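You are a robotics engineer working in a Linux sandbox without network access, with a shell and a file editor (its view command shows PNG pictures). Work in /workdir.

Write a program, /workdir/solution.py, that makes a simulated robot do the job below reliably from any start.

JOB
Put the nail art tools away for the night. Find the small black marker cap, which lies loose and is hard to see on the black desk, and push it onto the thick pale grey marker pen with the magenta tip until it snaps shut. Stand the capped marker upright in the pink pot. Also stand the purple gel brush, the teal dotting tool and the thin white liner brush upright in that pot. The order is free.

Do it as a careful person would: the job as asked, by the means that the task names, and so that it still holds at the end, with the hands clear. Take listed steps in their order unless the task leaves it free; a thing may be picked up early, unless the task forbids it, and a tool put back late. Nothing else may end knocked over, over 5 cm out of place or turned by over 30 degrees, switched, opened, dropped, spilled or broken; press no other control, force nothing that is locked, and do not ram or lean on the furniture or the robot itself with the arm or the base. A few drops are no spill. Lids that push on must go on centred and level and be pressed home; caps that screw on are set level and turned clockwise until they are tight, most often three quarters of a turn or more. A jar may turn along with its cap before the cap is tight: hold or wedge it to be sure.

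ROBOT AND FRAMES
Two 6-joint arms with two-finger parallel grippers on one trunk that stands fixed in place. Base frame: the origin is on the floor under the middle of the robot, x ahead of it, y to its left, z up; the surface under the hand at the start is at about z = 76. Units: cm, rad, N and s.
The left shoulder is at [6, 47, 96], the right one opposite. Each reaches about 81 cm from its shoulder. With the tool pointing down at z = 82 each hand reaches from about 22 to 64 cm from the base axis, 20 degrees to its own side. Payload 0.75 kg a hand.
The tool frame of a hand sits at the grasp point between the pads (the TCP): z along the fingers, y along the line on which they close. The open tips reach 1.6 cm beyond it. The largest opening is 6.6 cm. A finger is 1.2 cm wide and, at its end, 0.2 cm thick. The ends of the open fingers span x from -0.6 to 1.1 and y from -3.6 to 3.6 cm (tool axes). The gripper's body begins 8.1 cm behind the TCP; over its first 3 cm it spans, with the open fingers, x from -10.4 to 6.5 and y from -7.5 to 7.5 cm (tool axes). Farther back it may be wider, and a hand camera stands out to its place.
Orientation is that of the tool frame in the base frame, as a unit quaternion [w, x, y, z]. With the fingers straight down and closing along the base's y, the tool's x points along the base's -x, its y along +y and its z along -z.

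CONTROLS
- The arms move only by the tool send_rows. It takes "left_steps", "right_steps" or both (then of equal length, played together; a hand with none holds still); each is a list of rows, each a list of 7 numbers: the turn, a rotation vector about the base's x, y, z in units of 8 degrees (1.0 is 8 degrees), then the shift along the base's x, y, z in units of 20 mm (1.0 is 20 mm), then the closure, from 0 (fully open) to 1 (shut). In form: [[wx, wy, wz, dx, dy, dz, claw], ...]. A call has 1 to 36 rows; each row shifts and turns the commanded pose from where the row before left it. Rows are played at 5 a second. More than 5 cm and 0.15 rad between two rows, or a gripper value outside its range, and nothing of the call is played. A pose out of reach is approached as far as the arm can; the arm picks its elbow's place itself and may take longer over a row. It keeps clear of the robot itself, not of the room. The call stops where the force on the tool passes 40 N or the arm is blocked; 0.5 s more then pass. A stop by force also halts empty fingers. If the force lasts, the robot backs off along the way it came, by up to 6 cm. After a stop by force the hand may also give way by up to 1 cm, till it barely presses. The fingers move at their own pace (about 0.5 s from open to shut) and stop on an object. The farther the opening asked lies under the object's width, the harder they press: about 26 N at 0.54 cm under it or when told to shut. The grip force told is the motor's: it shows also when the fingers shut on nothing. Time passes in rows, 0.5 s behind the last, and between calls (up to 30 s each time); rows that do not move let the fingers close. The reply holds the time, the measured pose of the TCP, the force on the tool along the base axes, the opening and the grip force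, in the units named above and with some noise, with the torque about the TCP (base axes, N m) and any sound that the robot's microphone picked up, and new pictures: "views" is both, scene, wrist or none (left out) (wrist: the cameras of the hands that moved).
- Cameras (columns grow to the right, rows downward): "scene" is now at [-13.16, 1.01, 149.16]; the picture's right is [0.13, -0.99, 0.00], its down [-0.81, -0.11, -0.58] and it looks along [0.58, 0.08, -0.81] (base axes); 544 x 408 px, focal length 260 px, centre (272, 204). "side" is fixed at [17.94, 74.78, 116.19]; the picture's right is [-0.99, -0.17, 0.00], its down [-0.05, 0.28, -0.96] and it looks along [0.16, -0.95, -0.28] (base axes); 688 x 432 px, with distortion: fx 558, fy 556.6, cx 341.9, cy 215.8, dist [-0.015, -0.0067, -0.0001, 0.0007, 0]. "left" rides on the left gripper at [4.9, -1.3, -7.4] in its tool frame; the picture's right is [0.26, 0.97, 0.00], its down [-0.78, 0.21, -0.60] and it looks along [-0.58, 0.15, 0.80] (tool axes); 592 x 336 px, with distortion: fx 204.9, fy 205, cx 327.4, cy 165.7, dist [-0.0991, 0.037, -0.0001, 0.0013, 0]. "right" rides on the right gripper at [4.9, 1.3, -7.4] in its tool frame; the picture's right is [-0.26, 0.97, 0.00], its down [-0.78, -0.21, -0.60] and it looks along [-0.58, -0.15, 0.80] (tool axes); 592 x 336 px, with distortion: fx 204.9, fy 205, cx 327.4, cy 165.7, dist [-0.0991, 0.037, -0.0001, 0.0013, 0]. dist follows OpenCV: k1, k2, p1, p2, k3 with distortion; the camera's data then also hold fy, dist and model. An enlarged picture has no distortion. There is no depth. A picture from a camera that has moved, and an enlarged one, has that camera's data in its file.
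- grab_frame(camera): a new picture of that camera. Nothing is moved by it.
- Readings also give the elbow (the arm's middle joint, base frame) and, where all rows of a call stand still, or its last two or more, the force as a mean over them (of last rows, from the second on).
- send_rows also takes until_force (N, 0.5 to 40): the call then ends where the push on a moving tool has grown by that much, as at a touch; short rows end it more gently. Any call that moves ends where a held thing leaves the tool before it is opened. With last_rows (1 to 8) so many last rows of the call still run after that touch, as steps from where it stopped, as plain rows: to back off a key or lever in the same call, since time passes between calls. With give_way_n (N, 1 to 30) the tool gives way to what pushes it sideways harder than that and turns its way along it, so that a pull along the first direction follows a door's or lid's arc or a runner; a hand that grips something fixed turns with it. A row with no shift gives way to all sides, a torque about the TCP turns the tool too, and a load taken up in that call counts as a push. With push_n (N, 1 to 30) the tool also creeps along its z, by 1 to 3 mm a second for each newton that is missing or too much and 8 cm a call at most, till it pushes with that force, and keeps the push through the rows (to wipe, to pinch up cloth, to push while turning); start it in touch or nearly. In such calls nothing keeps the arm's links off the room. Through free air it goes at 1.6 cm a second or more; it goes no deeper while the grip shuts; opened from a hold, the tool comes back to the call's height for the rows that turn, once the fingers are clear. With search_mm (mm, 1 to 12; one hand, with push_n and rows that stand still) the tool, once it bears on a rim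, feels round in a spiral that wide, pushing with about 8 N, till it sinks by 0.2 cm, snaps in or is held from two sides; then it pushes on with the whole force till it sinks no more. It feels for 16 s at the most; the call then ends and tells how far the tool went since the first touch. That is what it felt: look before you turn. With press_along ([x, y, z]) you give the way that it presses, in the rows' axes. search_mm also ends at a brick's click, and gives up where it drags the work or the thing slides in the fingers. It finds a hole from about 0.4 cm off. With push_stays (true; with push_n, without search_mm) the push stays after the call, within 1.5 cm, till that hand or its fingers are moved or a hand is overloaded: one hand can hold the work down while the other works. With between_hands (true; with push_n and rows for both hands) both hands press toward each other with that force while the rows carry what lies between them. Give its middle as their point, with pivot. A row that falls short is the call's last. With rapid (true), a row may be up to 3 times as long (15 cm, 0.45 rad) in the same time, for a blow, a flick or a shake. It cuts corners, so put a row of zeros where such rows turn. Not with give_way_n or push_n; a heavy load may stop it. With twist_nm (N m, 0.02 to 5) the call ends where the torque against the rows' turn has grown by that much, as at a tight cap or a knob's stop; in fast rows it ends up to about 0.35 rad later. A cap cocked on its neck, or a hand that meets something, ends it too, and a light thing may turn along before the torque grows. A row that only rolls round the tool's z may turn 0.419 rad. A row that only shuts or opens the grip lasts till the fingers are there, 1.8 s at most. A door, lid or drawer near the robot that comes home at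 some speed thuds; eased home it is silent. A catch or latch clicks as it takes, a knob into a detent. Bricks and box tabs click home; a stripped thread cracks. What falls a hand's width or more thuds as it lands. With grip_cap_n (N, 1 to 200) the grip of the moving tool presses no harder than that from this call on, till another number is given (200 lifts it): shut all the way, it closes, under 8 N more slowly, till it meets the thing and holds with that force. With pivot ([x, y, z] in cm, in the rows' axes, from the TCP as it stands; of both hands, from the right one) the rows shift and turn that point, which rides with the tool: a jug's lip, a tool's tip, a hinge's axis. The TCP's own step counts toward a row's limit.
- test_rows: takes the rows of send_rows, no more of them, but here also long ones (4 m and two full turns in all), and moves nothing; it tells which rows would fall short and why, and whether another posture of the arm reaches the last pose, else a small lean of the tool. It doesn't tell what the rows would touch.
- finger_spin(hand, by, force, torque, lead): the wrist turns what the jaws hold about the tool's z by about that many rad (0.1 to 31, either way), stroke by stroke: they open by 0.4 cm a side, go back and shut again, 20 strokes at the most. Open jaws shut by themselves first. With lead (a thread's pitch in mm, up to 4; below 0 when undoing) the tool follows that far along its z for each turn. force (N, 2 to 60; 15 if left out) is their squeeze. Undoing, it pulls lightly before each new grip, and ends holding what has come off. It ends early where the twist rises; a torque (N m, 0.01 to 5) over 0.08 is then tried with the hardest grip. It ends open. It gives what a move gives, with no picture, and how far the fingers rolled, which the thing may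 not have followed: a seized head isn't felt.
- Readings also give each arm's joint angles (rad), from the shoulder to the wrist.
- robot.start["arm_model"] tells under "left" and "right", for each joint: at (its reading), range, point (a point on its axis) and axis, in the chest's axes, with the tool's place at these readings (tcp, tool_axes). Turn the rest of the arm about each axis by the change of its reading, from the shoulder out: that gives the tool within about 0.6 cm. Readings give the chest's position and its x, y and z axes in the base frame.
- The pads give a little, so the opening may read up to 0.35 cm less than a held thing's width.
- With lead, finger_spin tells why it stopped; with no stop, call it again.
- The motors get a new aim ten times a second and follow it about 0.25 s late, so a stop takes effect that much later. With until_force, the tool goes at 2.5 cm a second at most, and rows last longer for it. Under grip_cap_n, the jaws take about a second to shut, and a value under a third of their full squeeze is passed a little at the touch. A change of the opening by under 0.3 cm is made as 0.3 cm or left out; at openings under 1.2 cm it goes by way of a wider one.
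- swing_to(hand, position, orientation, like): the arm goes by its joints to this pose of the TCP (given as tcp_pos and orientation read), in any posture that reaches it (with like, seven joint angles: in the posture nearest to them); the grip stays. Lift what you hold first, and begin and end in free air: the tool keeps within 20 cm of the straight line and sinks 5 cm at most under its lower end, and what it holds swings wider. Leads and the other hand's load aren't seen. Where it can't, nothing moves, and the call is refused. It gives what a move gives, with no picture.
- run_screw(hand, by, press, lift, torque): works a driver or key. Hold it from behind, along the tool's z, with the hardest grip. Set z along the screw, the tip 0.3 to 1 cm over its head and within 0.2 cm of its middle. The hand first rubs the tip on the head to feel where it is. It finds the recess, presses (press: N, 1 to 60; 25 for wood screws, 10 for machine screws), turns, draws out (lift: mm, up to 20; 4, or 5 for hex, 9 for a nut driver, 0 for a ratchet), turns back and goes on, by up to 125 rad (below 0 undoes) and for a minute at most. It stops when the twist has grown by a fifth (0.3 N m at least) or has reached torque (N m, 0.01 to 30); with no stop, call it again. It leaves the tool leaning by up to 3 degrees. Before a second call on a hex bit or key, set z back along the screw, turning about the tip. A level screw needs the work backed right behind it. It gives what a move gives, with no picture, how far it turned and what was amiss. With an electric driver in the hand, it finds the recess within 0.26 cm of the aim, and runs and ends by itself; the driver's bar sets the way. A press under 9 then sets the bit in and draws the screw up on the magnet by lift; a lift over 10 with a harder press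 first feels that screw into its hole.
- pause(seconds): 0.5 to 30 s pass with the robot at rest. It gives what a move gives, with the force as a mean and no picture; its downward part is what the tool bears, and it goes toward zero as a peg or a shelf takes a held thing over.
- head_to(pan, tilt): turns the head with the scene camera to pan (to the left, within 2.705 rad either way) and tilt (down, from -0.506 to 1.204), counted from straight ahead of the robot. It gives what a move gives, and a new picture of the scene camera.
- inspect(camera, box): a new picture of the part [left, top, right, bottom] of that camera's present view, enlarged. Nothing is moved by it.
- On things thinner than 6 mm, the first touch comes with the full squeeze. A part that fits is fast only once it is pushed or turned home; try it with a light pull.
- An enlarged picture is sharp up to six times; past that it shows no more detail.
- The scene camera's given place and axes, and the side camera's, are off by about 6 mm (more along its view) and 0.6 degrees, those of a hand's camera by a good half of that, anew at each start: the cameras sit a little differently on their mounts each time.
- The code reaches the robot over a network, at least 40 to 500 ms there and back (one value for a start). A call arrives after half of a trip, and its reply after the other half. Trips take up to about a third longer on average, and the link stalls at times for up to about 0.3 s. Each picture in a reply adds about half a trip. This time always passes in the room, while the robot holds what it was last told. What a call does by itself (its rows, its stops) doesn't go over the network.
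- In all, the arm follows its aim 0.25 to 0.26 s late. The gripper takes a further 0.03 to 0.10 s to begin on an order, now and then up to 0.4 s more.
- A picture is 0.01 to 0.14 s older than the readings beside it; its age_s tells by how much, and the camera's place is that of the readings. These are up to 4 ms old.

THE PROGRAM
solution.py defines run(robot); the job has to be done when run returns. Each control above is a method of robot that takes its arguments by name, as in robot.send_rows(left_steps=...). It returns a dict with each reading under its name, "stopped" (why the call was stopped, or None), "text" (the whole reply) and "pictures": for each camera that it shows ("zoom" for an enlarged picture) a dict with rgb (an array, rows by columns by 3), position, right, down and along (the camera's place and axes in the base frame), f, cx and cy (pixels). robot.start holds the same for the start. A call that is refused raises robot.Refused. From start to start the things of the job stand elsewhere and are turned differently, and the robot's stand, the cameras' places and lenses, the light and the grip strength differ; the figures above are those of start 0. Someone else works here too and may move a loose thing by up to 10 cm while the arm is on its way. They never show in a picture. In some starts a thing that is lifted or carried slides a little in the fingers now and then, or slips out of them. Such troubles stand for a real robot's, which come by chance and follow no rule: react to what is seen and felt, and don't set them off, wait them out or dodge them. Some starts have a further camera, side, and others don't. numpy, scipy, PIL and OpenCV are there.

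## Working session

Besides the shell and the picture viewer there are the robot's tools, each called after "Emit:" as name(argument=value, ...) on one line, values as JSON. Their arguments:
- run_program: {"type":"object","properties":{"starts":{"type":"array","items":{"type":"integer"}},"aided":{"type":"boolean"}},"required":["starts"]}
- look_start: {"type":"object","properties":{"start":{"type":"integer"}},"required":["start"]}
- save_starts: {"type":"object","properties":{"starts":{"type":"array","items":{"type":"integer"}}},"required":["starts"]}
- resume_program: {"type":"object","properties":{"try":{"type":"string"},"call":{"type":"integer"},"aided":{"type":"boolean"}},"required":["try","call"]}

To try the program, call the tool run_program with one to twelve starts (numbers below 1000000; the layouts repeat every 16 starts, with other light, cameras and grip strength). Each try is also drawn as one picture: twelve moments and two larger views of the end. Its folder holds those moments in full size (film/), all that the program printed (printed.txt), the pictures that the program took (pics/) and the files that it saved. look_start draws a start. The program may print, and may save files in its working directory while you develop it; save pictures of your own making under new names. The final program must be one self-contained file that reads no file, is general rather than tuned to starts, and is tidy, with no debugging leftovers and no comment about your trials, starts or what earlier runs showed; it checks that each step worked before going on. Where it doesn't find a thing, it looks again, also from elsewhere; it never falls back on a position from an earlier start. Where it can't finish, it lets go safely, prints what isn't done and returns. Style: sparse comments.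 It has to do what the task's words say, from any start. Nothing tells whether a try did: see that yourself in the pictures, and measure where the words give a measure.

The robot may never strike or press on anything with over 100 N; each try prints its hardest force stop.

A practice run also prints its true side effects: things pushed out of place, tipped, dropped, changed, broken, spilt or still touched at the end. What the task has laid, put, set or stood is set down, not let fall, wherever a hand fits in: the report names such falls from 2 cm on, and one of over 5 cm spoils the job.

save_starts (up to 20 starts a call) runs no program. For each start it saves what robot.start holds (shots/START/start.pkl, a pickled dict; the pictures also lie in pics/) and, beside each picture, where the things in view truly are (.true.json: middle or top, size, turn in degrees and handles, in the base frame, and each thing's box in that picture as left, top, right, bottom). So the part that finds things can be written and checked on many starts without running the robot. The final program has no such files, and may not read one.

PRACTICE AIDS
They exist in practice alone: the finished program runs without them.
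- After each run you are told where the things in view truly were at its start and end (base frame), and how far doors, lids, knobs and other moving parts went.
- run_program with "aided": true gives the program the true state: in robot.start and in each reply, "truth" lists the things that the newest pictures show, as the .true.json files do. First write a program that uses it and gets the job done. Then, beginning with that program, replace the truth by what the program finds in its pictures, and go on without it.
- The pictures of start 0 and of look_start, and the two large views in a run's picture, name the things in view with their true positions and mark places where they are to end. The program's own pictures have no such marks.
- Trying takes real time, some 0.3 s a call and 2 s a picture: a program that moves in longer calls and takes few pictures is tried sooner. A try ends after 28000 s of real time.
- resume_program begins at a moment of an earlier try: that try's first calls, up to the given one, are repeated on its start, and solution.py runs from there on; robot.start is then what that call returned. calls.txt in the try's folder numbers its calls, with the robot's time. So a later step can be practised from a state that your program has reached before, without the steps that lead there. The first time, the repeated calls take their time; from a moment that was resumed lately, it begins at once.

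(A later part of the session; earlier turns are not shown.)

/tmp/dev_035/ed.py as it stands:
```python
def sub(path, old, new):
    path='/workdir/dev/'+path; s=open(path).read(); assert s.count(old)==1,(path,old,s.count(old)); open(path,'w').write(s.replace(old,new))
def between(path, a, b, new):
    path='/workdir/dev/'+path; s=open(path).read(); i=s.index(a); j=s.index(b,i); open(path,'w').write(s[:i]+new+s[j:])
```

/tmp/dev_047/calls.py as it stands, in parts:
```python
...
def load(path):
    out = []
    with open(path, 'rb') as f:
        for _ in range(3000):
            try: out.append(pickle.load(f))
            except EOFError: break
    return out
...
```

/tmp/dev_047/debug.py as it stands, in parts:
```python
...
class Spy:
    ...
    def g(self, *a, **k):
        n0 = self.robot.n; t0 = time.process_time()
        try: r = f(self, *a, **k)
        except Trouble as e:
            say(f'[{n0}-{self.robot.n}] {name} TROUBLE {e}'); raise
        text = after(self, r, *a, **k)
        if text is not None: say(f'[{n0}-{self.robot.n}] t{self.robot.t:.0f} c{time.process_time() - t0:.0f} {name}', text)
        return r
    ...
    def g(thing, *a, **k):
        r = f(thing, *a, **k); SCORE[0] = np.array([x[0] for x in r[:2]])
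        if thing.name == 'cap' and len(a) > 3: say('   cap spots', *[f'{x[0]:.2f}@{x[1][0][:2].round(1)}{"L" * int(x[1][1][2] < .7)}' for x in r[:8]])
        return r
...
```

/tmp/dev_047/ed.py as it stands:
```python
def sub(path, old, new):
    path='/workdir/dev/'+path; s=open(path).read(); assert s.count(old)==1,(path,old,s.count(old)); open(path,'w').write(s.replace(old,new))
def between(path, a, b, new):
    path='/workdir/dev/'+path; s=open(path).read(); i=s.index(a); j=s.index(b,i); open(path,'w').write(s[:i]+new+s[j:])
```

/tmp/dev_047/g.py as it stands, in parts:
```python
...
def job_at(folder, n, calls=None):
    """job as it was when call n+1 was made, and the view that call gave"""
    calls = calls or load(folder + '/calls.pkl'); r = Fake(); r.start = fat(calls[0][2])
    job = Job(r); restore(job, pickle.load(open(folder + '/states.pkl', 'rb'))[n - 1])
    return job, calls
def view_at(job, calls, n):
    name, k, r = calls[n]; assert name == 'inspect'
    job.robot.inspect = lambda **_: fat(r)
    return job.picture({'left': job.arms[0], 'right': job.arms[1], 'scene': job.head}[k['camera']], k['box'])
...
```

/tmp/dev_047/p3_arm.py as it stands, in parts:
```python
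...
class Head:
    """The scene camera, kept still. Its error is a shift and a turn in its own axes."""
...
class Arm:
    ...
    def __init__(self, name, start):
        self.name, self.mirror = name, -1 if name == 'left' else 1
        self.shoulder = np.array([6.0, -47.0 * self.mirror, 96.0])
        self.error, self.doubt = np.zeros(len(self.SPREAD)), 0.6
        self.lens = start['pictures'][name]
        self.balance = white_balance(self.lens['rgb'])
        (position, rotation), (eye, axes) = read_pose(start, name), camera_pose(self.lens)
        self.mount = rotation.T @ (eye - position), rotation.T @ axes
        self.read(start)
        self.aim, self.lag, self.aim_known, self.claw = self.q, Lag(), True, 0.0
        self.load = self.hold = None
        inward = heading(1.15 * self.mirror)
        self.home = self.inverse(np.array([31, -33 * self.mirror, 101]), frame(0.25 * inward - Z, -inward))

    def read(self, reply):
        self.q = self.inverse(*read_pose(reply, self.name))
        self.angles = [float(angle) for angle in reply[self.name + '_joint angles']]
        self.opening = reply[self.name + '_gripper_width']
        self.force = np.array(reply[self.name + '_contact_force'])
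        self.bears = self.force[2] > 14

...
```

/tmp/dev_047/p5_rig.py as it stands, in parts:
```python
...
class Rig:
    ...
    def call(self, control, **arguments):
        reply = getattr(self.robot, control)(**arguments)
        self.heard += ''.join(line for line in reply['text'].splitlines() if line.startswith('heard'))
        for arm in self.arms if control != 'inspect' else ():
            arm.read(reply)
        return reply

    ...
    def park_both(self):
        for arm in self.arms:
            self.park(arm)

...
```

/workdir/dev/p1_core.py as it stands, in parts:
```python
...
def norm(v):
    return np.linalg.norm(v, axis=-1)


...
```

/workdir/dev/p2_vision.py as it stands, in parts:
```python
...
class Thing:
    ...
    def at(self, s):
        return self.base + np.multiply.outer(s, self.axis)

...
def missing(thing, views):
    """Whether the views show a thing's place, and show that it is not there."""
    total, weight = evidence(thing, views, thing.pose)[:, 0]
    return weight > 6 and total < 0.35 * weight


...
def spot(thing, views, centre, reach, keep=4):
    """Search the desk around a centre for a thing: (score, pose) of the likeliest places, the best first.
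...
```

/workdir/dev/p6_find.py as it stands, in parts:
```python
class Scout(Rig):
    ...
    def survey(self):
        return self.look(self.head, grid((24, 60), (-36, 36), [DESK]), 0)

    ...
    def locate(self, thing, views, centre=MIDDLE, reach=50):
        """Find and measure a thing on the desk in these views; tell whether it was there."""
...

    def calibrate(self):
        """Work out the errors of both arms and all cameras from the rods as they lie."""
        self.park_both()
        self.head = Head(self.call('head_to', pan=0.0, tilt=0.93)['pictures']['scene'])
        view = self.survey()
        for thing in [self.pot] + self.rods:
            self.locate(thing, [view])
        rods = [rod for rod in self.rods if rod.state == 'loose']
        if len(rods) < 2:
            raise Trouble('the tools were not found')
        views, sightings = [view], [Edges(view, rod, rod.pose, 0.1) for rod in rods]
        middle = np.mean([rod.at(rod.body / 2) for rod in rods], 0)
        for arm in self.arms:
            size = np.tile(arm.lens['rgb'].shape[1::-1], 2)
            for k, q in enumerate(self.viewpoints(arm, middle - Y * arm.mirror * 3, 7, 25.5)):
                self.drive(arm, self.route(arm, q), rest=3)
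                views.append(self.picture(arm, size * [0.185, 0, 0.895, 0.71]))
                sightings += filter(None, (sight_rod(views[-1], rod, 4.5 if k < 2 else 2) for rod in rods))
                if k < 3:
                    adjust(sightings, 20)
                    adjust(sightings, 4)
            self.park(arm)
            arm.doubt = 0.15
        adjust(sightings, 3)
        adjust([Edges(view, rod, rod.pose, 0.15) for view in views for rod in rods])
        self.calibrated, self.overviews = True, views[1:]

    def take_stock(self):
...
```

```bash
cd /workdir && python - <<'E'
import sys;sys.path.insert(0,'dev')
from ed import *
sub('p6_find.py','''    def calibrate(self):
        """Work out the errors of both arms and all cameras from the rods as they lie."""
        self.park_both()
        self.head = Head(self.call('head_to', pan=0.0, tilt=0.93)['pictures']['scene'])
        view = self.survey()
        for thing in [self.pot] + self.rods:
            self.locate(thing, [view])
''','''    def calibrate(self):
        """Work out the robot's errors, and do it again if a rod was moved meanwhile."""
        for _ in range(3):
            rods, view = self.fit_errors(), self.survey()
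            if not any(displaced(rod, [view]) for rod in rods):
                break
        self.calibrated = True

    def fit_errors(self):
        """Fit the errors of both arms and all cameras to the rods as they lie; give the rods that were used."""
        for arm in self.arms:
            arm.forget_error()
        self.park_both()
        self.head = Head(self.call('head_to', pan=0.0, tilt=0.93)['pictures']['scene'])
        view = self.survey()
        for thing in [self.pot] + self.rods:
            thing.state = 'lost'
        for thing in [self.pot] + self.rods:
            self.locate(thing, [view])
''')
sub('p6_find.py',"        self.calibrated, self.overviews = True, views[1:]\n","        self.overviews = views[1:]\n        return rods\n")
sub('p3_arm.py',"""        self.error, self.doubt = np.zeros(len(self.SPREAD)), 0.6
        self.lens = start['pictures'][name]
""","""        self.forget_error()
        self.lens = start['pictures'][name]
""")
sub('p3_arm.py',"""    def read(self, reply):
""","""    def forget_error(self):
        self.error, self.doubt = np.zeros(len(self.SPREAD)), 0.6

    def read(self, reply):
""")
E
grep -n "^def " dev/p2_vision.py | tr '\n' ' '; grep -n "^def spot(" -A 22 dev/p2_vision.py
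```

```text
54:def make_things(): 76:def finger_section(side, opening, z): 84:def hand_shape(opening): 166:def white_balance(rgb): 177:def rod_score(view, rod, base, axis): 215:def blob_score(view, thing, base, axis): 247:def evidence(thing, views, poses): 253:def match(thing, views, poses): 259:def missing(thing, views): 265:def vacated(pot, views): 273:def climb(score, start, spread, rounds=6, count=90): 285:def search(thing, views, family, trials, spread, keep=4, penalty=lambda x: 0): 302:def desk_trials(thing, views, centre, reach, lying): 329:def outline(view, thing, pose, count=44): 349:def find_edges(view, colour, pixels, normals, reach): 363:def near_arc(view, centre, axis, radius, angles): 371:def flanks(view, centre, axis, radii): 379:def body_lines(view, thing, pose): 406:def neck_lines(view, marker, pose): 414:def rim_lines(seat, view, cap, pose): 447:def soften(misfit): 452:def fit(thing, views, family, start, spread, reaches=(0.25, 0.12, 0.07), drifting=()): 476:def mouth_offset(cap, marker, rotation, views): 504:def spot(thing, views, centre, reach, keep=4): 521:def spot_in_pot(rod, pot, views): 540:def fit_on_desk(thing, views, pose, doubt=0.4, drifting=()): 547:def measure(thing, views, doubt=0.4): 504:def spot(thing, views, centre, reach, keep=4):
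505-    """Search the desk around a centre for a thing: (score, pose) of the likeliest places, the best first.
506-
507-    One view cannot tell a standing cap from a lying one, so then it is taken to rest as it did.
508-    """
509-    postures, found = [thing.is_rod], []
510-    if thing.name == 'cap':
511-        postures = [False, True] if len(views) > 1 or thing.base is None else [thing.axis[2] < 0.7]
512-    for lying in postures:
513-        family = thing.lying if lying else thing.standing
514-        spread = np.array([0.3, 0.3, 0.5 / thing.length] if lying else [0.15 * thing.radius + 0.1] * 2)
515-        handicap = 0.06 if lying and not thing.is_rod else 0
516-        trials = desk_trials(thing, views, centre, reach, lying)
517-        found += [(score - handicap, family(x)) for score, x in search(thing, views, family, trials, spread, keep)]
518-    return sorted(found, key=lambda item: -item[0])
519-
520-
521-def spot_in_pot(rod, pot, views):
522-    """Search the pot for a rod: (score, pose) of the likeliest ways for it to stand there, the best first."""
523-    def family(x):
524-        butt, mouth = (pot.base + x[..., k:k + 2] @ [X, Y] + Z * height for k, height in ((0, POT_FLOOR), (2, pot.length)))
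525-        return butt, unit(mouth - butt)
526-
```

```bash
cd /workdir && python - <<'E'
import sys;sys.path.insert(0,'dev')
from ed import *
sub('p2_vision.py','''def spot_in_pot(rod, pot, views):''','''def displaced(rod, views):
    """Whether the views show that a lying rod has left its place or has slid along itself."""
    middle = rod.at(rod.body / 2)
    shifts = [norm(base + axis * rod.body / 2 - middle) for score, (base, axis) in spot(rod, views, middle[:2], 4) if score > 0.66]
    return missing(rod, views) or min(shifts, default=0) > 1


def spot_in_pot(rod, pot, views):''')
sub('p2_vision.py',"""    shifts = [norm(base + axis * rod.body / 2 - middle) for score, (base, axis) in spot(rod, views, middle[:2], 4) if score > 0.66]
    return missing(rod, views) or min(shifts, default=0) > 1
""","""    found = [base + axis * rod.body / 2 for score, (base, axis) in spot(rod, views, middle[:2], 4)[:1] if score > 0.66]
    return missing(rod, views) or any(norm(place - middle) > 1 for place in found)
""")
E
./build.sh; cat dev/g.py | cut -c1-220; head -20 dev/t_pot.py | cut -c1-220
```

```text
1871 solution.py
import sys, pickle, numpy as np
sys.path.insert(0,'/workdir/dev'); from calls import load
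np.set_printoptions(precision=2, suppress=True, linewidth=220)
exec(''.join(open(f'/workdir/dev/{p}.py').read() for p in('p1_core','p2_vision','p3_arm','p4_cal','p5_rig','p6_find','p7_job','state')))
def fat(r): return dict(r, pictures={k: dict(p, rgb=cv2.imdecode(p['rgb'], 1)) for k, p in r.get('pictures', {}).items()})
class Fake:
    class Refused(Exception): pass
def job_at(folder, n, calls=None):
    """job as it was when call n+1 was made, and the view that call gave"""
    calls = calls or load(folder + '/calls.pkl'); r = Fake(); r.start = fat(calls[0][2])
    job = Job(r); restore(job, pickle.load(open(folder + '/states.pkl', 'rb'))[n - 1])
    return job, calls
def view_at(job, calls, n):
    name, k, r = calls[n]; assert name == 'inspect'
    job.robot.inspect = lambda **_: fat(r)
    return job.picture({'left': job.arms[0], 'right': job.arms[1], 'scene': job.head}[k['camera']], k['box'])
def overlay(v, thing, pose, gamma=.6):
    im = (255 * (np.clip(v.rgb, 0, 255) / 255) ** gamma).astype(np.uint8)[..., ::-1].copy(); e = Edges(v, thing, pose, .1)
    s, o, _ = outline(v, thing, pose)
    for p in v.project(pose[0] + np.outer(s, pose[1]) + o): cv2.circle(im, tuple(np.clip(p, -9, 999).astype(int).tolist()), 1, (0, 0, 255))
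    for p, m in zip(e.pixels, e.misfit(pose)): cv2.circle(im, tuple(p.astype(int).tolist()), 1, (0, 255, 0) if abs(m) < 2.5 else (255, 128, 0))
    return im
import sys, numpy as np
sys.path.insert(0, 'dev')
from calls import load
for d in sys.argv[1:]:
    last = None
    for n, (name, k, r) in enumerate(load(d + '/calls.pkl')):
        for t in r.get('truth', []):
            if t['name'] == 'brush pot':
                c = np.array(t['centre'])
                if last is not None and np.linalg.norm(c - last[1]) > 0.3:
                    print(d, 'calls', last[0], n, last[1], c, 'tcps', r.get('left_tcp_pos'), r.get('right_tcp_pos'))
                last = n, c
```

```bash
cd /workdir && cat > dev/t_disp.py <<'E'
exec(open('/workdir/dev/g.py').read())
import glob
out=[]
for f in sorted(glob.glob('/workdir/runs/*/states.pkl'))[-70:]:
    d=f[:-11]
    try:
        S=pickle.load(open(f,'rb'));n=min(k for k,s in S.items() if s['calibrated'])+1
        job,calls=job_at(d,n)
        if calls[n][0]!='inspect' or calls[n][1]['camera']!='scene': continue
        v=view_at(job,calls,n)
    except Exception as e: continue
    w=[]
    for rod in job.rods:
        if rod.state!='loose': continue
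        m=rod.at(rod.body/2);s,(b,a)=spot(rod,[v],m[:2],4)[0];w.append(norm(b+a*rod.body/2-m))
        if displaced(rod,[v]): print(d,rod.name,'DISPLACED',round(s,2),w[-1])
    out.append(max(w))
print(len(out),np.sort(out)[-12:])
E
timeout 560 python dev/t_disp.py 2>&1 | tail -8; timeout 300 python -u dev/mock.py 1 501 2>&1 | cut -c1-200 | tail -12
```

```text
Traceback (most recent call last):
  File "/workdir/dev/t_disp.py", line 15, in <module>
    m=rod.at(rod.body/2);s,(b,a)=spot(rod,[v],m[:2],4)[0];w.append(norm(b+a*rod.body/2-m))
                                 ~~~~~~~~~~~~~~~~~~~~~^^^
IndexError: list index out of range
MOVED pot t385
Setback: the cap has to be moved first.
Setback: the gel brush has to be moved first.
MOVED marker t479
Setback: the dotting tool slipped out.
Setback: the dotting tool has to be moved first.
Setback: the marker has to be moved first.
Setback: the fingers missed the marker.
Setback: the cap is not where it was.
Setback: the cap is not where it was.
The marker is capped and all four tools stand in the pot.
501 OK 996 ['MOVED gel brush t18', 'MOVED liner brush t27', 'MOVED dotting tool t137', 'SLIP cap', 'MOVED cap t322', 'MOVED pot t385', 'hit pot loose load None t426', 'hit pot loose load None t429', '
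```

```bash
cd /workdir && python - <<'E'
s=open('dev/t_disp.py').read()
s=s.replace("s,(b,a)=spot(rod,[v],m[:2],4)[0];","s,(b,a)=(spot(rod,[v],m[:2],4)+[(0,(Z,Z))])[0];")
open('dev/t_disp.py','w').write(s)
E
timeout 560 python dev/t_disp.py 2>&1 | tail -8 | cut -c1-200
```

```text
/workdir/runs/032_start80 dotting tool DISPLACED 0 77.82305474845991
68 [ 0.59  0.59  0.59  0.59  0.59  0.59  0.59  0.59  0.59  0.59  0.59 77.82]
```

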